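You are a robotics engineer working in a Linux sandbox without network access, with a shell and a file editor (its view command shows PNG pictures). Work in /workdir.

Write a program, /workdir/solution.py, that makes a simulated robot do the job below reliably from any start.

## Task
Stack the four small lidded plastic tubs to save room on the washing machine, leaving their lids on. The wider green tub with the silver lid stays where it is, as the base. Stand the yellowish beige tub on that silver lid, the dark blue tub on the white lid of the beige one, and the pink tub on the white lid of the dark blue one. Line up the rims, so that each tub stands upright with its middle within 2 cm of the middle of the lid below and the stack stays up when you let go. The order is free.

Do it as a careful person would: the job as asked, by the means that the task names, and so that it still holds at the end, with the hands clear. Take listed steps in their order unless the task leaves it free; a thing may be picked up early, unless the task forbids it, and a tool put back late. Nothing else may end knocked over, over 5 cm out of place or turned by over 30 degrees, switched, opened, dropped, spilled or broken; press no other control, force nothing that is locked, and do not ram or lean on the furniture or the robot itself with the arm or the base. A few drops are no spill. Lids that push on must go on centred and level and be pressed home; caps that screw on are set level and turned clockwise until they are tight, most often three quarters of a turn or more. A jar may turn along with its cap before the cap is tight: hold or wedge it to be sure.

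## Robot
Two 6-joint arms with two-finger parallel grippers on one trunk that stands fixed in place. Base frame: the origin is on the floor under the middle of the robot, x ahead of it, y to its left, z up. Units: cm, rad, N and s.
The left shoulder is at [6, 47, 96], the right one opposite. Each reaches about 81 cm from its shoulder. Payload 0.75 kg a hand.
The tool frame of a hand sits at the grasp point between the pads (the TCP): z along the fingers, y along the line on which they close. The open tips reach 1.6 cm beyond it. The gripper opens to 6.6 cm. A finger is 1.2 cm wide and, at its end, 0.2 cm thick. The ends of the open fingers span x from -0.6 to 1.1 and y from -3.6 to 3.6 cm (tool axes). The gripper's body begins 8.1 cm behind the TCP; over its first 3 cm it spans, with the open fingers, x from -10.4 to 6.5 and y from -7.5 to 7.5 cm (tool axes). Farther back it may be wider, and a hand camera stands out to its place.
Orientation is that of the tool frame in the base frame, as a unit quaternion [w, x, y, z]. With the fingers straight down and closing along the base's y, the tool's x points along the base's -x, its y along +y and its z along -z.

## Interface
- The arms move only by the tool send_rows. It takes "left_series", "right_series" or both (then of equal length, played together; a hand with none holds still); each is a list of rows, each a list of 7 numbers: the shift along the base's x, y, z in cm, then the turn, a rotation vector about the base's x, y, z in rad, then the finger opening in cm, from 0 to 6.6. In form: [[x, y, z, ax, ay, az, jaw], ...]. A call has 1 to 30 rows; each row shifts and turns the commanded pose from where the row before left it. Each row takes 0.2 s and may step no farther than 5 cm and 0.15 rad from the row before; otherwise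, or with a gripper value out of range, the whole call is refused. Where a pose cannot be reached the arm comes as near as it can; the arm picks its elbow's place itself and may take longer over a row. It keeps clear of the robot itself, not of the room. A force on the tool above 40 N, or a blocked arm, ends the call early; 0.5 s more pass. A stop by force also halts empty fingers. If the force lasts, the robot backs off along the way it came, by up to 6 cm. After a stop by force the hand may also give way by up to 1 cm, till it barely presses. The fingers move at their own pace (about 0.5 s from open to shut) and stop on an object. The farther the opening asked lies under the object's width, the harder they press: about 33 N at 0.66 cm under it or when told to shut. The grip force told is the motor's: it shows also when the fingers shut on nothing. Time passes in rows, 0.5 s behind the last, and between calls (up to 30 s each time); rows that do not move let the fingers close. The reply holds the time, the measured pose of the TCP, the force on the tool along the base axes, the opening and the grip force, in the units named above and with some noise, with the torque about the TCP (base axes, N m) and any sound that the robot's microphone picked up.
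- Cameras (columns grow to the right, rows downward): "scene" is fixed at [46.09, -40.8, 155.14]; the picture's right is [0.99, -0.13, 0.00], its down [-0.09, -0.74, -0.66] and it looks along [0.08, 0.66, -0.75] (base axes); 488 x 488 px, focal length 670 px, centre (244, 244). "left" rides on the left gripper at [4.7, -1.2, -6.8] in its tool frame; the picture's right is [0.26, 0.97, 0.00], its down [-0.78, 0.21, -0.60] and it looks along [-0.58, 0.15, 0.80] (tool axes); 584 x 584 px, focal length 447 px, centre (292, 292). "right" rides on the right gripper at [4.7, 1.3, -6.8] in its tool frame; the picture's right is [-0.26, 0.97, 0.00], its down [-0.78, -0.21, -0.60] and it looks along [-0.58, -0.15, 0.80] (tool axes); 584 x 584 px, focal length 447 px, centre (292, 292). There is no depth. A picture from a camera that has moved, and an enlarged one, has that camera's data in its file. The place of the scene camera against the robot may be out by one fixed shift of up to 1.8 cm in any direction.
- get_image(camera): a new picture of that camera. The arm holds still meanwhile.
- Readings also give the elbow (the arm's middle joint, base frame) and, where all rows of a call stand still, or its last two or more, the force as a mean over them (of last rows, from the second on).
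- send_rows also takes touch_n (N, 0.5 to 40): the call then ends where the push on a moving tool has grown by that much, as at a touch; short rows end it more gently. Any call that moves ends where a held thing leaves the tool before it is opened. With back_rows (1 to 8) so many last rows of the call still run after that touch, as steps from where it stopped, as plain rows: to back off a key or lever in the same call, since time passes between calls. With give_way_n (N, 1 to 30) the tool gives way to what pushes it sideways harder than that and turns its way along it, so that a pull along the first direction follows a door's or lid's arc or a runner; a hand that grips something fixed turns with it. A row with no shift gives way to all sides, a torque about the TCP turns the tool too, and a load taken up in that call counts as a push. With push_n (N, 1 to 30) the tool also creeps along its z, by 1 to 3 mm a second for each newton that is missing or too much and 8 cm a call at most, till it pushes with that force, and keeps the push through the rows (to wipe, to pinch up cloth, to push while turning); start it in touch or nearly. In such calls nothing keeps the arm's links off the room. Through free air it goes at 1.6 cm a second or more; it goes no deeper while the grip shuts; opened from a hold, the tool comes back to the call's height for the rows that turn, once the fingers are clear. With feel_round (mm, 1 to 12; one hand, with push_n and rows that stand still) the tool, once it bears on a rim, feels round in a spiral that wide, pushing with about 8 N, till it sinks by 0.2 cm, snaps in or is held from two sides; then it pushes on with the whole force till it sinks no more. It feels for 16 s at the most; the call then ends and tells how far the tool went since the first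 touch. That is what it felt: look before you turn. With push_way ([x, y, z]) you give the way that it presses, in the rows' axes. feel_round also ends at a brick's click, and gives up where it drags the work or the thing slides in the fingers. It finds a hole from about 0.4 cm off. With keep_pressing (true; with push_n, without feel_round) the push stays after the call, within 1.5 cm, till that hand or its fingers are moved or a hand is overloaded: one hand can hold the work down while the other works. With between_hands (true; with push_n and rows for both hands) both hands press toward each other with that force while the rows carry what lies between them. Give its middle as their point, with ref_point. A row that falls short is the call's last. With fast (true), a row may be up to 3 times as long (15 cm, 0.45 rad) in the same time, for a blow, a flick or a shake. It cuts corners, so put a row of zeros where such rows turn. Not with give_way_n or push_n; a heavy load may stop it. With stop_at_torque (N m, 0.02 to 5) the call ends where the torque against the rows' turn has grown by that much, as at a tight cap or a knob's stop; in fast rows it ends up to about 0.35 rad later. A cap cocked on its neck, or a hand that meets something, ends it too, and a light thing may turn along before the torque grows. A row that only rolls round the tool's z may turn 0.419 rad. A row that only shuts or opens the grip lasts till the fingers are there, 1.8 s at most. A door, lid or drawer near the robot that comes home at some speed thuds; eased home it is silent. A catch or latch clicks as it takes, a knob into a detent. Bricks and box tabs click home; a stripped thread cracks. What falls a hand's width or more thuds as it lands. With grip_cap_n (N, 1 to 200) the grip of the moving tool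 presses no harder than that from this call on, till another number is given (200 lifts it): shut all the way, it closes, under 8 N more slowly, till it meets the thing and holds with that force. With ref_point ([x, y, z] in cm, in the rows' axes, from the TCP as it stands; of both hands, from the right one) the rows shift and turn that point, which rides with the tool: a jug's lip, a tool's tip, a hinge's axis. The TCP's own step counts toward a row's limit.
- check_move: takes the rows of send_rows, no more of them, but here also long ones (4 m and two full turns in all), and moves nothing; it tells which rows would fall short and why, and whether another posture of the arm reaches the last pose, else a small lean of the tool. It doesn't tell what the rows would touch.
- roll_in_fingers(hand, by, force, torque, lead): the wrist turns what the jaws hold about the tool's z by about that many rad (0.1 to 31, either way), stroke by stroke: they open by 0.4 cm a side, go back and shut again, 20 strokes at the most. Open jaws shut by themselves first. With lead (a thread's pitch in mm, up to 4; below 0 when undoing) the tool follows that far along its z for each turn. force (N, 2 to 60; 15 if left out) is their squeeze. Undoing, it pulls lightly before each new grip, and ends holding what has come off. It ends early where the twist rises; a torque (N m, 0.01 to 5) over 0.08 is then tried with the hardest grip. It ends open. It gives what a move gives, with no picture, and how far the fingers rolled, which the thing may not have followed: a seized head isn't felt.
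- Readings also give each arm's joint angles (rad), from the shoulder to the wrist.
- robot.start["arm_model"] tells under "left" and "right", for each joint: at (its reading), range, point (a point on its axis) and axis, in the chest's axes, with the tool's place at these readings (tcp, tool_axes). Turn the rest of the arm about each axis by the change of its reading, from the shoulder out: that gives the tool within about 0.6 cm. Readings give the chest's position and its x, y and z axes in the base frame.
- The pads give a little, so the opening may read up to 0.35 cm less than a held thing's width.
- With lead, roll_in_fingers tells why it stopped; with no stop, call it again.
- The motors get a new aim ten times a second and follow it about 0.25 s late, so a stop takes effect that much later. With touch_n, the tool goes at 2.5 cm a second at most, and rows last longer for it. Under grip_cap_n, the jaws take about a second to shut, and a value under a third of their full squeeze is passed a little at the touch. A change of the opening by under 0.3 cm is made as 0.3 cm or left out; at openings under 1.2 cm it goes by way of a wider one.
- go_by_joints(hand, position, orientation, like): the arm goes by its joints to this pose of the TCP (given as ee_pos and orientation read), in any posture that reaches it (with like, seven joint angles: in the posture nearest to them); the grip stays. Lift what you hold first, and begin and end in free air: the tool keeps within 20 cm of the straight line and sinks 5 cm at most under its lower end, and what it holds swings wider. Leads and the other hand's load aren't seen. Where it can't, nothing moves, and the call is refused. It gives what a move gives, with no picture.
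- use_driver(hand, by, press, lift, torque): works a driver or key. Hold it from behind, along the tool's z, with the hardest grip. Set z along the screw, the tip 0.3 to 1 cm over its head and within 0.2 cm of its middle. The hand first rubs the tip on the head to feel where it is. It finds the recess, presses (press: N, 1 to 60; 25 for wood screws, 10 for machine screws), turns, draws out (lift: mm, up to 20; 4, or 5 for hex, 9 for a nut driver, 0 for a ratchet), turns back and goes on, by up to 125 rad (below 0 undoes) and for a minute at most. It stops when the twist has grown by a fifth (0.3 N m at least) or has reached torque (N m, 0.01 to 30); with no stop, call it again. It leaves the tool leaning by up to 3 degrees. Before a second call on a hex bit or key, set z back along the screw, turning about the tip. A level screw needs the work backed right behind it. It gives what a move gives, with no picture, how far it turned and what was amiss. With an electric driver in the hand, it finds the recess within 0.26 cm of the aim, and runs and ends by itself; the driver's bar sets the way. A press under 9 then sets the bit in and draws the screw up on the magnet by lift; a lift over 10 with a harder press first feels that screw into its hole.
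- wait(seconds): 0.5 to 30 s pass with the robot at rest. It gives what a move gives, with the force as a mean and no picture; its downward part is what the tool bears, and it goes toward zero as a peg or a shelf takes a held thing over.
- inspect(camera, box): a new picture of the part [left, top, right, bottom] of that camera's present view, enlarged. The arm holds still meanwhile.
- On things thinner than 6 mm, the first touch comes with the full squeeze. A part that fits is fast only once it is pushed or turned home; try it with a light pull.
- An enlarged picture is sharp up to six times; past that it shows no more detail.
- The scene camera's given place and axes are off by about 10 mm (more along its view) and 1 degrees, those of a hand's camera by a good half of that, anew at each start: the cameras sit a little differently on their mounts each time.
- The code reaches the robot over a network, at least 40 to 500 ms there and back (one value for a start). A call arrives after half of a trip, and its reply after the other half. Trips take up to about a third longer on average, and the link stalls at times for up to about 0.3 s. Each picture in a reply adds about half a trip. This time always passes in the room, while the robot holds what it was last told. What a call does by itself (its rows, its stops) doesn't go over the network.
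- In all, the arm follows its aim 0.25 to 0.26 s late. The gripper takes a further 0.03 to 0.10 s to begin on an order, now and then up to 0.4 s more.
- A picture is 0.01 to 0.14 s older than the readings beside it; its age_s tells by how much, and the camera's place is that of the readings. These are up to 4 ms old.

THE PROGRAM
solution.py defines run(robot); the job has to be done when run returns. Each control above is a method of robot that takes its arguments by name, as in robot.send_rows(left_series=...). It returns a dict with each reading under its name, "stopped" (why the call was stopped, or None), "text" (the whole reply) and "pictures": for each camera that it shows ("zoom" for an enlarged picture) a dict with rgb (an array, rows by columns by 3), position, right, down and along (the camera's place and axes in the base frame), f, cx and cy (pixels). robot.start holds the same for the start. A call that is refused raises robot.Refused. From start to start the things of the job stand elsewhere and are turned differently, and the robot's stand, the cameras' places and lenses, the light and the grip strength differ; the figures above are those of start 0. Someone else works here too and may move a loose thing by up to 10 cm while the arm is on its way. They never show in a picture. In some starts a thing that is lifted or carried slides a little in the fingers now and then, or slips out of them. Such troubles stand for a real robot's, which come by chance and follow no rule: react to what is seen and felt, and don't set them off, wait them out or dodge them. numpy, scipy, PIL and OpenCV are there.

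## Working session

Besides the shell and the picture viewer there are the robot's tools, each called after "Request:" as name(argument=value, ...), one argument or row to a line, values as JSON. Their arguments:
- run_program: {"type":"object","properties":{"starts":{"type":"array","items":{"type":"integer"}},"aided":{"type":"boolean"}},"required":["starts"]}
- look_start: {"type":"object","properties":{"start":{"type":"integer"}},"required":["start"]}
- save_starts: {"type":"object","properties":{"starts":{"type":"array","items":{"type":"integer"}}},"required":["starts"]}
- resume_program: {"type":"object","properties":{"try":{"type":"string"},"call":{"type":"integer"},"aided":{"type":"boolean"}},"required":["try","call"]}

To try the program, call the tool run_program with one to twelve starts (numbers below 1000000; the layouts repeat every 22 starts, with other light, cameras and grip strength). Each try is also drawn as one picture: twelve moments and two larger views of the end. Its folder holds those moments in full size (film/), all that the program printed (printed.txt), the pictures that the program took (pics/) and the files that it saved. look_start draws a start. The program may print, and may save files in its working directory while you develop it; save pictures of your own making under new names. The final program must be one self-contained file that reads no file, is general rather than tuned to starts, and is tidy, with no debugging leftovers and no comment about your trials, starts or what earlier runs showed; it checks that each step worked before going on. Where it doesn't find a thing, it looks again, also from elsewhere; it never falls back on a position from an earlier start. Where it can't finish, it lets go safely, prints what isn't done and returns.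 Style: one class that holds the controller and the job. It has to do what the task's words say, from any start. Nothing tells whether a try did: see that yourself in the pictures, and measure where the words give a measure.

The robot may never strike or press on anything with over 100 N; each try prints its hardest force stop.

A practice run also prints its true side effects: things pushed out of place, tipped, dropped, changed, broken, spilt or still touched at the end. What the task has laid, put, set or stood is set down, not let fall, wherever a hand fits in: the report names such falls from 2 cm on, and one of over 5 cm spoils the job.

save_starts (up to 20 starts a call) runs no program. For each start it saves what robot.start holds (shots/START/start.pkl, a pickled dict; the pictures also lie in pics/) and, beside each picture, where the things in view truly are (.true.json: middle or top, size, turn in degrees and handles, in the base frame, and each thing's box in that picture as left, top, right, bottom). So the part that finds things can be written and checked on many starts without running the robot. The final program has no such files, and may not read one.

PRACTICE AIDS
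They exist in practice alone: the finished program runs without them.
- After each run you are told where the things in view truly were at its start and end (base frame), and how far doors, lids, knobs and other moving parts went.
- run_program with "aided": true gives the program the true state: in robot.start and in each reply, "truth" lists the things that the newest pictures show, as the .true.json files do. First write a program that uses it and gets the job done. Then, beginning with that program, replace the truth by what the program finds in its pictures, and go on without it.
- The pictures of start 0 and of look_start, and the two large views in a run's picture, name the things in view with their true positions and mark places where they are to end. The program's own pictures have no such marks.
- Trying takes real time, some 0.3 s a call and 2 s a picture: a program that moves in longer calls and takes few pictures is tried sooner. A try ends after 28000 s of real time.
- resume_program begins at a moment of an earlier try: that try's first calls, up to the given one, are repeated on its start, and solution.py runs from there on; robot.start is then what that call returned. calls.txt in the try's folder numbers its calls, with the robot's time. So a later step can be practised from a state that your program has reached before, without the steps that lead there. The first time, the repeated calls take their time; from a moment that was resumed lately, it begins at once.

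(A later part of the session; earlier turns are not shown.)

```bash
cd /workdir/dev; wc -l main.py; sed -n 1,400p main.py
```

```text
1139 main.py
"""Stack the beige, dark blue and pink tubs on the green one.

The tubs' outlines are fitted in the pictures, and a Kalman filter turns these fits into the places of the tubs and
the errors of the arms and cameras. One hand carries a tub while the camera of the other one watches.
Units: cm, rad, N.
"""
from types import SimpleNamespace as Record

import cv2
import numpy as np
from scipy import ndimage
from scipy.spatial.transform import Rotation

UP = np.array([0.0, 0.0, 1.0])
TCP = np.zeros(3)
SIDES = ("left", "right")

# The tubs in the order of the stack: sizes, height of the grip, and the colour of the body.
TUBS = {
    "green": Record(radius=3.5, body=4.0, height=5.5, grip=3.0, hue=-104.0, vivid=0.27, shade=(0.12, 0.95)),
    "beige": Record(radius=3.0, body=5.0, height=6.5, grip=3.8, hue=-62.0, vivid=0.4, shade=(0.2, 1.4)),
    "blue": Record(radius=3.0, body=4.0, height=5.5, grip=3.1, hue=105.0, vivid=0.4, shade=(0.03, 0.65)),
    "pink": Record(radius=3.0, body=4.0, height=5.5, grip=3.1, hue=4.0, vivid=0.28, shade=(0.2, 1.5)),
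}
ROUNDING = 0.31
FOOT, WALL, SKIRT, LID = range(4)
WASHER_HEIGHT = 85.0

# The arm. Each joint sags under its command and trails it by its play; both grow as the upper arm leans out.
JOINTS = [0, 1, 3, 4, 5, 6]
WAIST, SHOULDER, ELBOW, FOREARM, WRIST, ROLL = range(6)
LEAST_ELBOW, STRETCHED_ELBOW = 0.55, 0.95
LEVERS = np.array([60.0, 50.0, 30.0, 0.0, 20.0, 12.0])
SAG = np.radians([0.0, 0.85, 0.35, 0.0, 0.3, 0.0])
PLAY = np.radians([0.08, 0.5, 0.5, 0.0, 0.1, 0.1])
LEANING = np.radians([0.0, 1.1, 0.0, 0.0, 0.0, 0.0])
LADEN = np.radians([0.0, 0.5, 0.1, 0.0, 0.1, 0.0])

# The gripper in its tool frame: the outline of a shut finger as the hand camera sees it, and boxes round its parts.
FINGER = np.array([[1.87, 2.17, -3.3], [0.88, 0.114, 1.53], [0.87, -0.023, 1.54], [-0.09, -0.043, 1.5],
                   [-1.96, 0.464, -3.8]])
GRIPPER = [((-0.6, 1.1), (3.3, 3.9), (0.0, 1.6)), ((-1.3, 1.5), (3.3, 5.0), (-2.0, -1.0)),
           ((-2.0, 2.0), (3.3, 6.3), (-5.0, -3.0)), ((-2.0, 2.0), (3.3, 7.5), (-8.0, -6.5)),
           ((-3.0, 3.5), (0.0, 7.5), (-11.0, -8.0)), ((3.5, 6.5), (0.0, 2.8), (-10.0, -8.0)),
           ((-10.4, -3.0), (0.0, 3.5), (-13.0, -7.0)), ((-3.5, 3.5), (0.0, 4.0), (-22.0, -11.0))]
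OPEN, HOLDING = 6.6, 4.5
SQUEEZE = 20.0

STAND_OFF, SLOPE = 5.0, 0.75
HOVER = 3.0
MOST_SLIDE = 1.0
TILTS = np.radians(np.arange(20, 66, 3))
LINED_UP = 1.1
MOST_ROUNDS = 20


class Setback(Exception):
    """A step did not go as planned."""


# ---------------------------------------------------------------- geometry

def unit(vector):
    return vector / np.linalg.norm(vector, axis=-1, keepdims=True)


def turn(vector):
    return cv2.Rodrigues(np.asarray(vector, float))[0]


def turn_vector(matrix):
    return Rotation.from_matrix(matrix).as_rotvec()


def skew(v):
    return np.array([[0.0, -v[2], v[1]], [v[2], 0.0, -v[0]], [-v[1], v[0], 0.0]])


def axes_along(axis):
    """Some axes whose z is this one."""
    side = unit(np.cross(axis, np.eye(3)[np.abs(axis).argmin()]))
    return np.column_stack([np.cross(side, axis), side, axis])


def attach(frame, position, axes=np.eye(3)):
    """A frame that rides on another. A frame's gain tells how it shifts and turns with the filter's state."""
    lever = frame.axes @ position
    gain = frame.gain.copy()
    gain[:3] -= skew(lever) @ frame.gain[3:]
    return Record(position=frame.position + lever, axes=frame.axes @ axes, gain=gain)


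def arm_pose(arm, angles):
    """The tool's frame at these joint angles by the arm's model, with its gain by the joints."""
    rotation, shift = np.eye(3), arm.chest
    points, axes = [], []
    for angle, point, axis in zip(angles - arm.at, arm.points, arm.axes):
        points.append(rotation @ point + shift)
        axes.append(rotation @ axis)
        step = turn(axis * angle)
        shift = shift + rotation @ (point - step @ point)
        rotation = rotation @ step
    position = rotation @ arm.tcp + shift
    gain = np.vstack([np.cross(axes, position - np.array(points)).T, np.transpose(axes)])
    return Record(position=position, axes=rotation @ arm.tool_axes, gain=gain)


def trail(arm, angles, going):
    """By how much the joints' readings exceed their commands while they go this way (1, -1, or 0 at rest)."""
    leaning = LEANING * np.sin(angles[SHOULDER] + 0.2)
    return arm.sag + LADEN * bool(arm.held) + leaning - going * (arm.play + leaning)


def sinking(shoulder, elbow):
    """The change of the joints' angles that turns shoulder and elbow down by so much and keeps the tool's tilt."""
    return np.array([0.0, shoulder, elbow, 0.0, -shoulder - elbow, 0.0])


def in_arches(path):
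    """The path after its start, made of low arches where the arm is near full stretch.

    If shoulder and elbow turned against each other there, their friction would read as a force on the tool that
    stops the arm. In an arch both rise and then both sink, with the elbow in the lead each time."""
    result, lead = [path[0]], sinking(0.004, 0.06)
    for count, angles in enumerate(path[1:], 2):
        last = result[-1]
        if min(last[ELBOW], angles[ELBOW]) > STRETCHED_ELBOW:
            result.append(angles)
        elif count == len(path) or np.abs(angles - last)[:FOREARM].max() > 0.16:
            top = (last + angles) / 2 - sinking(*np.abs(angles - last)[[SHOULDER, ELBOW]] / 2)
            result += [last - lead, top - lead, top, angles]
    return result[1:]


def upward(tilt):
    """Which way is up, in the axes of a tool whose fingers are tilted forward from straight down."""
    return np.array([-np.sin(tilt), 0.0, -np.cos(tilt)])


def outward(arm, position):
    return unit((position - arm.shoulder) * (1, 1, 0))


def box_points(boxes, spacing=2.0):
    """Points all through the boxes and through their mirror images in y."""
    grids = [np.meshgrid(*(np.linspace(low, high, 1 + int(np.ceil((high - low) / spacing))) for low, high in box))
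             for box in boxes]
    points = np.vstack([np.stack(grid, axis=-1).reshape(-1, 3) for grid in grids])
    return np.vstack([points, points * (1, -1, 1)])


def along_path(waypoints, spacing):
    parts = [np.linspace(a, b, 2 + int(np.linalg.norm(b - a) / spacing)) for a, b in zip(waypoints, waypoints[1:])]
    return np.vstack(parts)


# ---------------------------------------------------------------- pictures

def make_view(picture):
    """A picture with its white balance taken out, and with the dark, colourless robot marked as not free."""
    rgb = np.asarray(picture["rgb"], np.float32)
    logs = np.log(cv2.GaussianBlur(rgb, (0, 0), 1.0) + 4.0)
    chroma = logs[..., [0, 2]] - logs[..., [1]]
    grey = np.exp(logs).mean(axis=2)
    few, level = chroma[::4, ::4], grey[::4, ::4]
    pale = (level > np.percentile(level, 60)) & (np.linalg.norm(few, axis=2) < 0.28)
    if pale.sum() > 200:
        chroma = chroma - np.median(few[pale], axis=0)
    vivid, shade = np.linalg.norm(chroma, axis=2), grey / np.percentile(level, 85)
    brush = np.ones((7, 7), np.uint8)
    dark = ((shade < 0.36) & (vivid < 0.25)) | ((shade < 0.22) & (chroma[..., 1] < 0))
    robot = cv2.morphologyEx(dark.astype(np.uint8), cv2.MORPH_OPEN, brush)
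    axes = np.column_stack([picture[key] for key in ("right", "down", "along")])
    return Record(rgb=cv2.GaussianBlur(rgb, (0, 0), 0.7), vivid=vivid, shade=shade, colours={},
                  hue=np.degrees(np.arctan2(chroma[..., 1], chroma[..., 0])),
                  free=1 - cv2.dilate(robot, brush).astype(np.float32),
                  f=float(picture["f"]), centre=np.array([picture["cx"], picture["cy"]]) - 0.5,
                  position=np.array(picture["position"], float), axes=Rotation.from_matrix(axes).as_matrix())


def sample(image, pixels):
    flat = pixels.reshape(-1, pixels.shape[-2], 2).astype(np.float32)
    values = cv2.remap(image, flat, None, cv2.INTER_LINEAR, borderMode=cv2.BORDER_REPLICATE)
    return values.reshape(pixels.shape[:-1] + image.shape[2:])


def project(view, points):
    return points[..., :2] / np.maximum(points[..., 2:], 0.5) * view.f + view.centre


def inside(view, pixels, margin=3):
    return ((pixels > margin) & (pixels < np.array(view.free.shape[::-1]) - 1 - margin)).all(axis=-1)


def visible(view, pixels):
    return inside(view, pixels) & (sample(view.free, pixels) > 0.99)


def colour_map(view, name):
    """How much each pixel looks like the body of this tub, from 0 to 1."""
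    if name not in view.colours:
        tub = TUBS[name]
        off_hue = np.abs((view.hue - tub.hue + 180) % 360 - 180)
        likeness = (np.clip((27 - off_hue) / 12, 0, 1) * np.clip((view.vivid / tub.vivid - 0.33) / 0.3, 0, 1)
                    * np.clip((1.25 - view.vivid) / 0.3, 0, 1))
        view.colours[name] = (likeness * (view.shade > tub.shade[0]) * (view.shade < tub.shade[1])).astype(np.float32)
    return view.colours[name]


def bare_map(view):
    """Where the picture shows an even, grey surface with nothing in front of it. Shadows have a warm tint."""
    smooth = cv2.GaussianBlur(np.log(view.shade), (0, 0), 1.0)
    tinted = cv2.GaussianBlur(view.vivid, (0, 0), 1.5) > np.where(np.abs(view.hue + 50) < 60, 0.25, 0.08)
    busy = tinted | (np.hypot(*np.gradient(smooth)) > 0.03) | (view.shade < 0.35)
    busy = cv2.erode(cv2.dilate(busy.astype(np.uint8), np.ones((19, 19))), np.ones((11, 11)))
    _, patches, stats, _ = cv2.connectedComponentsWithStats(1 - busy)
    return ((busy == 0) & (stats[patches, cv2.CC_STAT_AREA] > 0.03 * busy.size)).astype(np.float32)


def peak_offsets(response, offsets):
    """Where each row of responses peaks, finely and as an index."""
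    index = np.clip(response.argmax(axis=1), 1, len(offsets) - 2)
    low, mid, high = (response[np.arange(len(index)), index + k] for k in (-1, 0, 1))
    fine = np.clip(0.5 * (low - high) / np.minimum(low - 2 * mid + high, -1e-6), -1, 1)
    return offsets[index] + fine * (offsets[1] - offsets[0]), index


def edge_step(view, points, normals, pivot, found, trust, slack, prior, drift):
    """The shift and turn of an outline that best meet the edges found, what they tell, and what is left of them."""
    pixels_per_cm = view.f / points[:, 2] / np.linalg.norm(normals[:, :2], axis=1)
    rows = np.hstack([normals, np.cross(points - pivot, normals)]) * pixels_per_cm[:, None]
    move = np.zeros(6)
    for _ in range(4):
        weight = trust / (1 + ((found - rows @ move) / slack) ** 2) ** 2
        information = rows.T @ (rows * weight[:, None])
        move = np.linalg.solve(information + prior, rows.T @ (weight * found) - prior @ drift)
    return move, information, found - rows @ move


# ---------------------------------------------------------------- tubs and fingers in a picture (camera axes)

def facing(foot, axis):
    """The ways from a tub's axis to the camera and across, and the camera's distance from it and height along it."""
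    height = -foot @ axis
    across = -foot - height * axis
    distance = max(np.linalg.norm(across), 1e-6)
    return across / distance, np.cross(axis, across / distance), distance, height


def tub_outline(name, foot, axis):
    """Points of the edges that a tub shows, their outward normals, and which part of the tub they belong to."""
    tub = TUBS[name]
    radius, lid_radius, skirt, top = tub.radius - 0.037, tub.radius + 0.026, tub.body + 0.117, tub.height - 0.06
    near, side, distance, height = facing(foot, axis)
    angles = np.linspace(-np.pi, np.pi, 72, endpoint=False)
    out = np.outer(np.cos(angles), near) + np.outer(np.sin(angles), side)
    parts = []
    for kind, ring, level, way in ((FOOT, radius - ROUNDING, ROUNDING, -1),
                                   (LID, lid_radius - ROUNDING, top - ROUNDING, 1)):
        a, b = ring - distance * np.cos(angles), level - height
        for sign in (-1, 1):
            slope = np.arctan2(b, a) + sign * np.arccos(np.clip(-ROUNDING / np.hypot(a, b), -1, 1))
            keep = (np.cos(slope) > 0) & (way * np.sin(slope) > 0)
            normals = (np.cos(slope)[:, None] * out + np.outer(np.sin(slope), axis))[keep]
            parts.append((foot + level * axis + ring * out[keep] + ROUNDING * normals, normals, kind))
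    points = (foot + skirt * axis + lid_radius * out)[distance * np.cos(angles) > lid_radius + 0.1 * distance]
    normals = unit(np.cross(np.cross(axis, points - foot), points))
    parts.append((points, normals * np.sign(normals @ axis)[:, None], SKIRT))
    for kind, ring, levels in ((WALL, radius, np.linspace(0.5, tub.body - 0.3, 14)),
                               (LID, lid_radius, np.linspace(skirt + 0.2, top - 0.4, 4))):
        for sign in (-1, 1) if distance > ring else ():
            normal = ring / distance * near + sign * np.sqrt(1 - (ring / distance) ** 2) * side
            parts.append((foot + ring * normal + np.outer(levels, axis), np.tile(normal, (len(levels), 1)), kind))
    points, normals = (np.vstack([part[i] for part in parts]) for i in (0, 1))
    kinds = np.concatenate([np.full(len(part[0]), part[2]) for part in parts])
    ahead = points[:, 2] > 1.0
    return points[ahead], normals[ahead], kinds[ahead]


def tub_face(name, foot, axis):
    """Points on the side of a tub's body that faces the camera."""
    tub = TUBS[name]
    near, side, distance, _ = facing(foot, axis)
    angles = np.linspace(-0.85, 0.85, 13) * np.arccos(min(tub.radius / distance, 0.9))
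    out = np.outer(np.cos(angles), near) + np.outer(np.sin(angles), side)
    levels = np.linspace(0.5, tub.body - 0.4, 6)
    return (foot + tub.radius * out[:, None] + levels[:, None] * axis).reshape(-1, 3)


def colour_search(view, name, foot, axis, reach):
    """Shift a tub, by up to reach across its axis and along it, till it best encloses its colour; with the score."""
    colour = colour_map(view, name)
    middle = foot + axis * TUBS[name].body / 2
    points, normals, kinds = tub_outline(name, foot, axis)
    rim, step = points[kinds != LID], 0.3 * normals[kinds != LID]
    if len(rim) < 10 or middle[2] < 3:
        return foot, 0.0
    inner, outer = np.vstack([tub_face(name, foot, axis), rim - step]), np.vstack([rim + step, rim + 2.5 * step])
    shift = np.zeros(3)
    for across, along in (reach, (0.2 * max(reach), 0.4)):
        grid = np.meshgrid(*[np.linspace(-across, across, 11)] * 2, np.linspace(-along, along, 7))
        shifts = shift + np.stack(grid, axis=-1).reshape(-1, 3) @ axes_along(axis).T
        means = []
        for spots, least in ((inner, 0.4), (outer, 0.2)):
            pixels = project(view, spots + shifts[:, None])
            seen = visible(view, pixels)
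            means.append((sample(colour, pixels) * seen).sum(1) / np.maximum(seen.sum(1), least * len(spots)))
        scores = means[0] - means[1] - 0.002 * np.linalg.norm(shifts, axis=1)
        shift = shifts[scores.argmax()]
    return foot + shift, scores.max()


def fit_edges(view, name, foot, axis, rough):
    """Fit a tub's outline to the sharp edges near it; from a rough pose, to its colour's border first.

    A shiny lid mirrors the tub that stands on it, so the colour's border at the foot counts for little."""
    colour = colour_map(view, name)
    half = TUBS[name].height / 2
    middle = foot + half * axis
    first_middle, first_axis = middle, axis
    size = view.f / middle[2]
    prior = np.diag(np.repeat([2.0, 0.12] if rough else [0.4, 0.03], 3) ** -2.0)
    coarse = [max(0.5 * size, 4)] * 3 + [max(0.25 * size, 3)] * 2 if rough else []
    fine = [max(0.15 * size, 2.5)] * 2 + [max(0.08 * size, 2.0)] * 2 + [1.5] * 3
    for stage, width in enumerate(coarse + fine):
        points, normals, kinds = tub_outline(name, middle - half * axis, axis)
        if len(points) < 20 or middle[2] < 3:
            return None
        pixels, across = project(view, points)[:, None], unit(normals[:, :2])[:, None]
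        offsets = np.linspace(-2, 2, 21) * width
        line = pixels + offsets[:, None] * across
        nearness = np.exp(-0.25 * (offsets / width) ** 2)
        band = across * max(0.1 * size, 1.5)
        within, beyond = (sum(sample(colour, line + k * band) for k in ks) / 2 for ks in ((-0.5, -1.5), (0.5, 1.5)))
        if stage < len(coarse):
            clarity = np.clip(within - beyond, 0, 1) * np.array([0.3, 1.0, 1.0, 0.0])[kinds, None]
            found, index = peak_offsets(clarity * nearness, offsets)
        else:
            beside = [line + k * across[..., ::-1] * (1, -1) for k in (-1.5, 0, 1.5)]
            change = sum(sample(view.rgb, spot + across) - sample(view.rgb, spot - across) for spot in beside) / 3
            change = np.linalg.norm(change, axis=2)
            clarity = change / (change + 15)
            favour = np.choose(kinds[:, None], [within, within - beyond, within - beyond, 0.5]).clip(0, 0.5) + 0.5
            _, index = peak_offsets(np.sqrt(change) * favour * nearness, offsets)
            found, index = peak_offsets(change * (np.abs(np.arange(len(offsets)) - index[:, None]) <= 2), offsets)
        seen = visible(view, line[:, 5:16:5]).all(axis=1)
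        clarity = clarity[np.arange(len(index)), index] * seen
        trust = (clarity / max(width / 2, 0.8) * np.where(kinds == LID, 0.5, 1.0)) ** 2
        drift = np.concatenate([middle - first_middle, np.cross(first_axis, axis)])
        move, information, error = edge_step(view, points, normals, middle, found, trust, 0.5 * width, prior, drift)
        middle, axis = middle + move[:3], turn(move[3:]) @ axis
    body = kinds != LID
    met = (np.abs(error) < max(1.2, 0.03 * size)) & (clarity > 0.25)
    edges = met[body].sum() / max(seen[body].sum(), 1)
    if seen[body].sum() < 0.35 * body.sum() or edges < 0.65:
        return None
    return Record(middle=middle, axis=axis, information=information / (1 + (0.1 * size) ** 2), edges=edges,
                  seen=seen[body].mean(), merit=(met * clarity ** 2).sum() / seen.sum() * (0.8 if rough else 1.0))


def fit_tub(view, name, foot, axis, reach):
    """The better of two fits: from this pose, and from where the tub's colour shows within reach. Or None."""
    shifted, score = colour_search(view, name, foot, axis, reach)
    fits = [fit_edges(view, name, foot, axis, False), fit_edges(view, name, shifted, axis, True)] if score > 0.1 else []
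    fit = max(filter(None, fits), key=lambda fit: fit.merit, default=None)
    return fit and Record(score=score, **vars(fit))


def colour_blobs(view, name):
    """Rays to the middles of the largest patches of a tub's colour."""
    mask = cv2.morphologyEx((colour_map(view, name) > 0.5).astype(np.uint8), cv2.MORPH_OPEN, np.ones((3, 3)))
    _, _, stats, middles = cv2.connectedComponentsWithStats(mask)
    areas = stats[1:, cv2.CC_STAT_AREA]
    return [np.append((middles[1 + i] - view.centre) / view.f, 1.0) for i in np.argsort(-areas)[:12] if areas[i] > 40]


def finger_outline(width, position, axes):
    """Points and outward normals of the fingers' edges, for a camera with this pose in the tool frame."""
    points, normals = [], []
    for way in (1, -1):
        corners = ((FINGER + (0, width / 2, 0)) * (1, way, 1) - position) @ axes
        for a, b, count in zip(corners, corners[1:], (24, 2, 10, 24)):
            points.append(np.linspace(a, b, count + 2)[1:-1])
            normals.append(np.tile(way * unit(np.cross(a, b)), (count, 1)))
    return np.vstack(points), np.vstack(normals)


def fit_fingers(view, width, position, axes):
    """The hand camera's pose in the tool frame, from where it shows the fingers. None if they are not clear."""
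    dark = np.clip((0.6 - view.shade) / 0.25, 0, 1).astype(np.float32)
    first_position, first_axes = position, axes
    for span in (1.6, 0.5):
        points, normals = finger_outline(width, position, axes)
        grid = np.linspace(-span, span, 9)
        shifts = np.stack(np.meshgrid(grid, grid, grid), axis=-1).reshape(-1, 3)
        pixels = project(view, points + shifts[:, None])
        band = unit(normals[:, :2]) * span * 10
        contrast = sum(sample(dark, pixels - k * band) - sample(dark, pixels + k * band) for k in (0.4, 1, 2))
        position = position - axes @ shifts[(contrast * inside(view, pixels)).sum(axis=1).argmax()]
    grey = view.rgb.mean(axis=2)
```

```bash
cd /workdir/dev; sed -n 400,780p main.py
```

```text
    grey = view.rgb.mean(axis=2)
    prior = np.diag([0.7 ** -2] * 3 + [0.012 ** -2] * 3)
    for reach in (16, 10, 6, 4, 3, 2, 2):
        points, normals = finger_outline(width, position, axes)
        pixels, across = project(view, points), unit(normals[:, :2])[:, None]
        offsets = np.linspace(-reach, reach, 4 * reach + 1)
        line = pixels[:, None] + offsets[:, None] * across
        contrast = sample(grey, line + across) - sample(grey, line - across)
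        found, index = peak_offsets(contrast * sample(dark, line - 3 * across), offsets)
        clear = (contrast[np.arange(len(index)), index] > 15) & inside(view, pixels)
        drift = -np.concatenate([(position - first_position) @ axes, turn_vector(first_axes.T @ axes)])
        move, information, error = edge_step(view, points, normals, TCP, found, clear, 0.35 * reach, prior, drift)
        position, axes = position - axes @ move[:3], axes @ turn(-move[3:])
    if (clear & (np.abs(error) < 1.5)).sum() < 0.7 * max(inside(view, pixels).sum(), 40):
        return None
    return Record(position=position, axes=axes, information=information)


# ---------------------------------------------------------------- the controller and the job

class TubStacker:
    def __init__(self, robot):
        self.robot = robot
        self.readings = dict(robot.start)
        self.arms = {side: self.make_arm(side) for side in SIDES}
        self.gripper = box_points(GRIPPER)
        self.tubs = {}
        self.lost = set(TUBS)
        self.detours = dict.fromkeys(TUBS, 0)
        self.room = None
        self.spots = []

        spreads = {"table": [0, 0, 1.0, 0, 0, 0], "wobble": [0] * 6, **dict.fromkeys(TUBS, [0] * 6)}
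        for side in SIDES:
            spreads[side + " joints"] = np.radians([0.8, 0.9, 0.9, 2.5, 1.6, 3.0])
            spreads[side + " base"] = [0.4] * 3 + [0.002] * 3
            spreads[side + " tool"] = [0.2] * 3 + [0.005] * 3
            spreads[side] = [0.5] * 3 + [0.008] * 3
        self.part = {key: slice(6 * i, 6 * i + 6) for i, key in enumerate(spreads)}
        self.state = np.zeros(6 * len(spreads))
        self.covariance = np.diag(np.concatenate(list(spreads.values())) ** 2)

    def make_arm(self, side):
        model = self.readings["arm_model"][side]
        points, chest = np.array(model["point"])[JOINTS], np.array(self.readings["chest position"])
        links = np.linalg.norm(np.diff([points[1], points[2], points[4], model["tcp"]], axis=0), axis=1)
        tool_axes = Rotation.from_matrix(np.transpose(model["tool_axes"])).as_matrix()
        return Record(side=side, chest=chest, points=points, axes=unit(np.array(model["axis"])[JOINTS]),
                      at=np.array(model["at"])[JOINTS], limits=np.array(model["range"])[JOINTS].T,
                      tcp=np.array(model["tcp"]), tool_axes=tool_axes, shoulder=chest + points[1],
                      reach=links[0] + links[1] - 0.8, hand=links[2], sag=SAG, play=PLAY, going=np.zeros(6),
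                      command=None, jaw=OPEN, held=None, origin=None, mounted=False)

    def other(self, arm):
        return self.arms[SIDES[1 - SIDES.index(arm.side)]]

    def angles(self, arm):
        return np.array(self.readings[arm.side + "_joint angles"])[JOINTS]

    def width(self, arm):
        return self.readings[arm.side + "_width"]

    # ------------------------------------------------------------ the filter

    def fixed(self, position, axes=np.eye(3)):
        return Record(position=np.array(position, float), axes=axes, gain=np.zeros((6, len(self.state))))

    def corrected(self, frame, key):
        """The frame shifted and turned, in its own axes, by this part of the state."""
        error = self.state[self.part[key]]
        result = attach(frame, error[:3], turn(error[3:]))
        result.gain[:, self.part[key]] += np.kron(np.eye(2), frame.axes)
        return result

    def reset(self, key, spreads):
        part = self.part[key]
        self.state[part] = self.covariance[part] = self.covariance[:, part] = 0
        self.loosen(key, spreads)

    def loosen(self, key, spreads):
        self.covariance[self.part[key], self.part[key]] += np.diag(np.square(spreads))

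    def update(self, compare, noise, limit):
        """Take in a measurement unless it is too unlikely. compare gives its misfit and gain at the present state."""
        before = self.state.copy()
        for _ in range(3):
            misfit, gain = compare()
            misfit = misfit + gain @ (self.state - before)
            total = gain @ self.covariance @ gain.T + noise
            blend = np.linalg.solve(total, gain @ self.covariance).T
            self.state = before + blend @ misfit
        if misfit @ np.linalg.solve(total, misfit) > limit:
            self.state = before
            return False
        self.covariance = self.covariance - blend @ total @ blend.T
        return True

    def table(self):
        return self.corrected(self.fixed(WASHER_HEIGHT * UP), "table")

    def tool(self, arm, angles=None):
        """Where the tool truly is at these readings of the joints."""
        joints = self.part[arm.side + " joints"]
        pose = arm_pose(arm, (self.angles(arm) if angles is None else angles) + self.state[joints])
        base = self.corrected(self.fixed(arm.shoulder), arm.side + " base")
        frame = attach(base, pose.position - arm.shoulder, pose.axes)
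        frame.gain[:, joints] = pose.gain
        return self.corrected(frame, arm.side + " tool")

    def camera(self, view):
        frame = attach(self.tool(view.arm, view.angles), *view.mount)
        return self.corrected(self.corrected(frame, view.arm.side), "wobble")

    def pose(self, name):
        """A tub's frame: at the middle of its foot, with z toward its lid."""
        tub = self.tubs[name]
        parent = self.tool(tub.holder) if tub.holder else self.table()
        return self.corrected(attach(parent, tub.position, tub.axes), name)

    def foot(self, name):
        return self.pose(name).position

    def top(self, name):
        return self.foot(name) + TUBS[name].height * UP

    def middle(self):
        """The middle of the work: the green tub, else the other tubs, else of what both arms reach."""
        feet = [self.foot(name) for name in (["green"] if "green" in self.tubs else self.tubs)]
        return np.mean(feet, axis=0) if feet else np.array([58.0, 0.0, WASHER_HEIGHT])

    def stand(self, name, position, spread):
        """Take a tub to stand here: on the table, or on the lid of another that lies at this height."""
        table = self.table().position[2]
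        supports = {None: 0.0}
        for other, tub in self.tubs.items():
            if other != name and not tub.holder and np.linalg.norm((self.foot(other) - position)[:2]) < 4.0:
                supports[other] = tub.position[2] + TUBS[other].height
        support = min(supports, key=lambda key: abs(table + supports[key] - position[2]))
        self.tubs[name] = Record(position=np.append(position[:2], supports[support]), axes=np.eye(3),
                                 holder=None, support=support)
        self.reset(name, [spread, spread, 0.04, 0.003, 0.003, 0])

    def hold(self, arm, name):
        tool, pose = self.tool(arm), self.pose(name)
        self.tubs[name] = Record(position=(pose.position - tool.position) @ tool.axes, axes=tool.axes.T @ pose.axes,
                                 holder=arm, support=None)
        self.reset(name, [0.3, 0.3, 0.3, 0.04, 0.04, 0])
        arm.held = name

    def hold_on(self, arm):
        """The held tub's foot and axis in the tool frame."""
        tool, pose = self.tool(arm), self.pose(arm.held)
        return (pose.position - tool.position) @ tool.axes, pose.axes[:, 2] @ tool.axes

    # ------------------------------------------------------------ seeing

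    def look(self, arm):
        """Take a picture with a hand's camera and learn from it. Gives its view, which names the tubs seen."""
        return self.study(arm, self.robot.get_image(camera=arm.side)["pictures"][arm.side])

    def sees(self, arm, name):
        """Whether this hand's camera, or else the other hand's, shows the tub."""
        return name in self.look(arm).seen or name in self.look(self.other(arm)).seen

    def look_with_both(self):
        """The names of the tubs that either hand's camera shows."""
        return set().union(*(self.look(arm).seen for arm in self.arms.values()))

    def study(self, arm, picture):
        view = make_view(picture)
        view.arm, view.angles, view.seen = arm, self.angles(arm), set()
        nominal = arm_pose(arm, view.angles)
        view.mount = (view.position - nominal.position) @ nominal.axes, nominal.axes.T @ view.axes
        self.reset("wobble", [0.03] * 3 + [0.002] * 3)
        if not arm.mounted and not arm.held:
            arm.mounted = self.measure_mount(view)
        free = view.free
        for name in TUBS:
            view.free = self.unhidden(view, name, free)
            tracked = self.track(view, name) if name in self.tubs else None
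            view.free = free
            if tracked or ((tracked is False or name in self.lost) and self.search(view, name)):
                view.seen.add(name)
        self.lost -= view.seen
        return view

    def measure_mount(self, view):
        fit = fit_fingers(view, self.width(view.arm), *view.mount)
        if fit is None:
            return False

        def compare():
            mount = self.corrected(self.fixed(*view.mount), view.arm.side)
            misfit = np.array([fit.position - mount.position, turn_vector(fit.axes @ mount.axes.T)]) @ mount.axes
            return misfit.ravel(), np.kron(np.eye(2), mount.axes.T) @ mount.gain

        noise = np.linalg.inv(fit.information / 4 + np.eye(6)) + np.diag([0.03 ** 2] * 3 + [0.002 ** 2] * 3)
        return self.update(compare, noise, 60)

    def in_camera(self, view, name):
        camera, pose = self.camera(view), self.pose(name)
        return (pose.position - camera.position) @ camera.axes, pose.axes[:, 2] @ camera.axes

    def unhidden(self, view, name, free):
        """The free pixels, less those of the tubs in front of this one."""
        if name not in self.tubs:
            return free
        free = free.copy()
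        poses = {other: self.in_camera(view, other) for other in self.tubs}
        ranges = {other: np.linalg.norm(foot + axis * TUBS[other].height / 2) for other, (foot, axis) in poses.items()}
        for other, pose in poses.items():
            points = tub_outline(other, *pose)[0]
            if ranges[other] < ranges[name] and len(points) > 2:
                hull = cv2.convexHull(np.round(project(view, points)).astype(np.int32))
                cv2.fillConvexPoly(free, hull, 0.0)
        return free

    def compare_tub(self, view, name, fit):
        camera, middle = self.camera(view), attach(self.pose(name), UP * TUBS[name].height / 2)
        expected = (middle.position - camera.position) @ camera.axes
        misfit = np.concatenate([fit.middle - expected, np.cross(middle.axes[:, 2] @ camera.axes, fit.axis)])
        return misfit, np.kron(np.eye(2), camera.axes.T) @ (middle.gain - attach(camera, expected).gain)

    def take_fit(self, view, name, fit, limit):
        noise = np.linalg.inv(fit.information / 2 + 0.1 * np.eye(6)) + np.diag([0.03 ** 2] * 3 + [0.008 ** 2] * 3)
        noise[:3, :3] += np.outer(fit.middle, fit.middle) * (0.004 + 0.1 * fit.middle[2] / view.f) ** 2
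        return self.update(lambda: self.compare_tub(view, name, fit), noise, limit)

    def track(self, view, name):
        """Look for a tub near where it should be. None where this picture would not show it."""
        foot, axis = self.in_camera(view, name)
        points, _, kinds = tub_outline(name, foot, axis)
        if (kinds != LID).sum() < 10 or visible(view, project(view, points[kinds != LID])).mean() < 0.35:
            return None
        gain = self.compare_tub(view, name, Record(middle=foot, axis=axis))[1][:2]
        reach = np.clip(3 * np.sqrt(np.trace(gain @ self.covariance @ gain.T)), 2.5, 7.0)
        fit = fit_tub(view, name, foot, axis, (1.5, 2.7) if self.tubs[name].holder else (reach, 0.4 * reach))
        if fit and (self.take_fit(view, name, fit, 30) or self.relocate(view, name, fit)):
            return True
        in_sight = visible(view, project(view, tub_face(name, foot, axis))).mean() > 0.7
        if in_sight and colour_search(view, name, foot, axis, (0.6, 0.6))[1] < 0.1:
            self.lost.add(name)
        return False

    def search(self, view, name):
        """Look for a tub that stands anywhere on the table or on another tub."""
        if name in self.tubs and self.tubs[name].holder:
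            return False
        camera, half = self.camera(view), TUBS[name].body / 2
        supports = [(self.top(other), 4.0) for other in self.tubs if other != name]
        supports.append((np.append(self.middle()[:2], self.table().position[2]), 45.0))
        axis = UP @ camera.axes
        for ray in colour_blobs(view, name):
            for centre, radius in supports:
                foot = ray * (centre[2] + half - camera.position[2]) / min(ray @ axis, -0.02) - axis * half
                if np.linalg.norm(camera.position + camera.axes @ foot - centre) < radius:
                    fit = fit_tub(view, name, foot, axis, (3.5, 1.2))
                    if fit and self.relocate(view, name, fit):
                        return True
        return False

    def relocate(self, view, name, fit):
        """Take a clear fit for a tub that has moved on the table or in the fingers."""
        holder = name in self.tubs and self.tubs[name].holder
        if holder:
            clear = holder is view.arm and fit.edges > 0.72
        else:
            clear = fit.seen > 0.45 and fit.edges > max(0.78, 1.08 - fit.score / 2)
        if not clear or fit.score < 0.3:
            return False
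        before = self.state.copy(), self.covariance.copy(), dict(self.tubs)
        if holder:
            self.loosen(name, [1.0, 1.0, 1.0, 0.3, 0.3, 0])
        else:
            camera = self.camera(view)
            self.stand(name, camera.position + camera.axes @ (fit.middle - fit.axis * TUBS[name].height / 2), 10.0)
        if self.take_fit(view, name, fit, 20):
            return True
        self.state, self.covariance, self.tubs = before
        return False

    def map_room(self, views):
        """Find what else stands this side of the tubs: space that shows against bare surface in none of the views,
        while most of the space round it does."""
        corner = np.round(np.append(self.foot("green")[:2] - (40, 50), self.table().position[2] + 1))
        cells = corner + np.moveaxis(np.indices((55, 100, 32)), 0, -1)
        witnesses, clear = np.zeros(cells.shape[:3]), np.zeros(cells.shape[:3], bool)
        for view in views:
            camera = self.camera(view)
            points = (cells - camera.position) @ camera.axes
            pixels = project(view, points)
            seen = visible(view, pixels) & (points[..., 2] > 3)
            witnesses += seen & (sample(view.shade.astype(np.float32), pixels) > 0.45)
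            clear |= seen & (sample(bare_map(view), pixels) > 0.99)
        solid = (witnesses >= 2) & ~clear & (cells[..., 0] < max(self.foot(name)[0] for name in self.tubs))
        for name in self.tubs:
            solid[np.linalg.norm((cells - self.foot(name))[..., :2], axis=-1) < TUBS[name].radius + 3] = False
        solid = ndimage.binary_opening(solid, np.ones((3, 3, 3)))
        for level in range(1, solid.shape[2]):
            solid[..., level] &= ndimage.binary_dilation(solid[..., level - 1])
        labels, count = ndimage.label(solid)
        for label in range(1, count + 1):
            thing = labels == label
            solid[thing] = clear[ndimage.binary_dilation(thing, iterations=2) & ~thing].mean() > 0.5
        self.room = Record(corner=corner, distance=ndimage.distance_transform_edt(~solid) - 0.3)
        if not self.spots:
            feet = np.array([self.foot(name)[:2] for name in self.tubs])
            xs, ys = (np.linspace(low, high, 2 + int((high - low) / 3)) for low, high in zip(feet.min(0), feet.max(0)))
            self.spots = [*feet, *((x, y) for x in xs for y in ys)]

    # ------------------------------------------------------------ moving

    def call(self, control, **arguments):
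        reply = getattr(self.robot, control)(**arguments)
        self.readings.update(reply)
        return reply

    def take_command(self, arm):
        """Give the arm a known command where it stands."""
        command = self.angles(arm) - trail(arm, self.angles(arm), 0)
        command[ELBOW], command[FOREARM] = max(command[ELBOW], LEAST_ELBOW - 0.1), 0
        pose = arm_pose(arm, command)
        x, y, z, w = Rotation.from_matrix(pose.axes).as_quat()
        self.call("go_by_joints", hand=arm.side, position=pose.position.tolist(), orientation=[w, x, y, z],
                  like=np.insert(command, 2, 0).tolist())
        arm.command = command

    def solve(self, arm, angles, point, position, up, rounds=3):
        """Readings that bring a point of the tool to a position, with a direction of the tool pointing up.

        The forearm is never rolled, so the hand always points away from its shoulder. At full stretch the direction
        gives way first."""
        joints = self.part[arm.side + " joints"]
        for _ in range(rounds):
            frame = attach(self.tool(arm, angles), point)
            misfit = np.concatenate([position - frame.position, 30 * np.cross(frame.axes @ up, UP)[:2],
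                                     [-2 * angles[ROLL]]])
            rows = np.vstack([frame.gain[:3, joints], 30 * frame.gain[3:5, joints], 2 * np.eye(6)[ROLL]])
            rows[:, FOREARM] = 0
            step = np.linalg.solve(rows.T @ rows + 0.3 * np.eye(6), rows.T @ misfit)
            if angles[ELBOW] + step[ELBOW] < LEAST_ELBOW:
                bend = np.eye(6)[ELBOW] * (LEAST_ELBOW - angles[ELBOW])
                weights = np.array([1, 1, 1, 0.15, 0.15, 1])
                misfit, rows = weights * (misfit - rows @ bend), weights[:, None] * rows
                rows[:, ELBOW] = 0
                step = np.linalg.solve(rows.T @ rows + 0.3 * np.eye(6), rows.T @ misfit) + bend
            angles = np.clip(angles + step * min(1, 0.3 / max(np.abs(step).max(), 1e-9)), *arm.limits)
        return angles

    def move(self, arm, waypoints, up, point=TCP, pace=2.0):
        """Take a point of the tool along straight lines; up is reached at the first waypoint."""
        if arm.command is None:
            self.take_command(arm)
        path = [self.angles(arm)]
        frame = attach(self.tool(arm), point)
        position, way = frame.position, UP @ frame.axes
        for waypoint in waypoints:
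            line = path[-1:]
            count = int(max(np.linalg.norm(waypoint - position) / 1.5, np.linalg.norm(up - way) / 0.07)) + 1
            for share in np.arange(1, count + 1) / count:
                line.append(self.solve(arm, line[-1], point, position + share * (waypoint - position),
                                       unit(way + share * (up - way))))
            path += in_arches(line)
            position, way = waypoint, up
        self.follow(arm, path[1:], pace)

    def follow(self, arm, path, pace=2.0, free=True):
        """Run the joints through these readings, with the command ahead of each by what its friction takes."""
        if arm.command is None:
            self.take_command(arm)
        start = self.angles(arm)
        commands, aim, going = [arm.command], start, arm.going
        for angles in path:
            change = np.where(np.abs(angles - aim) > 0.0007, angles - aim, 0)
            went, going = going, np.where(change, np.sign(change), going)
            if (going != went)[[SHOULDER, ELBOW]].any() and aim[ELBOW] > STRETCHED_ELBOW:
                commands.append(aim - trail(arm, aim, going))
            aim = aim + change
            count = int(np.abs(change * LEVERS).max() / pace) + 1
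            commands += list(np.linspace(commands[-1], aim - trail(arm, aim, going), count + 1)[1:])
        commands = np.array(commands)
```

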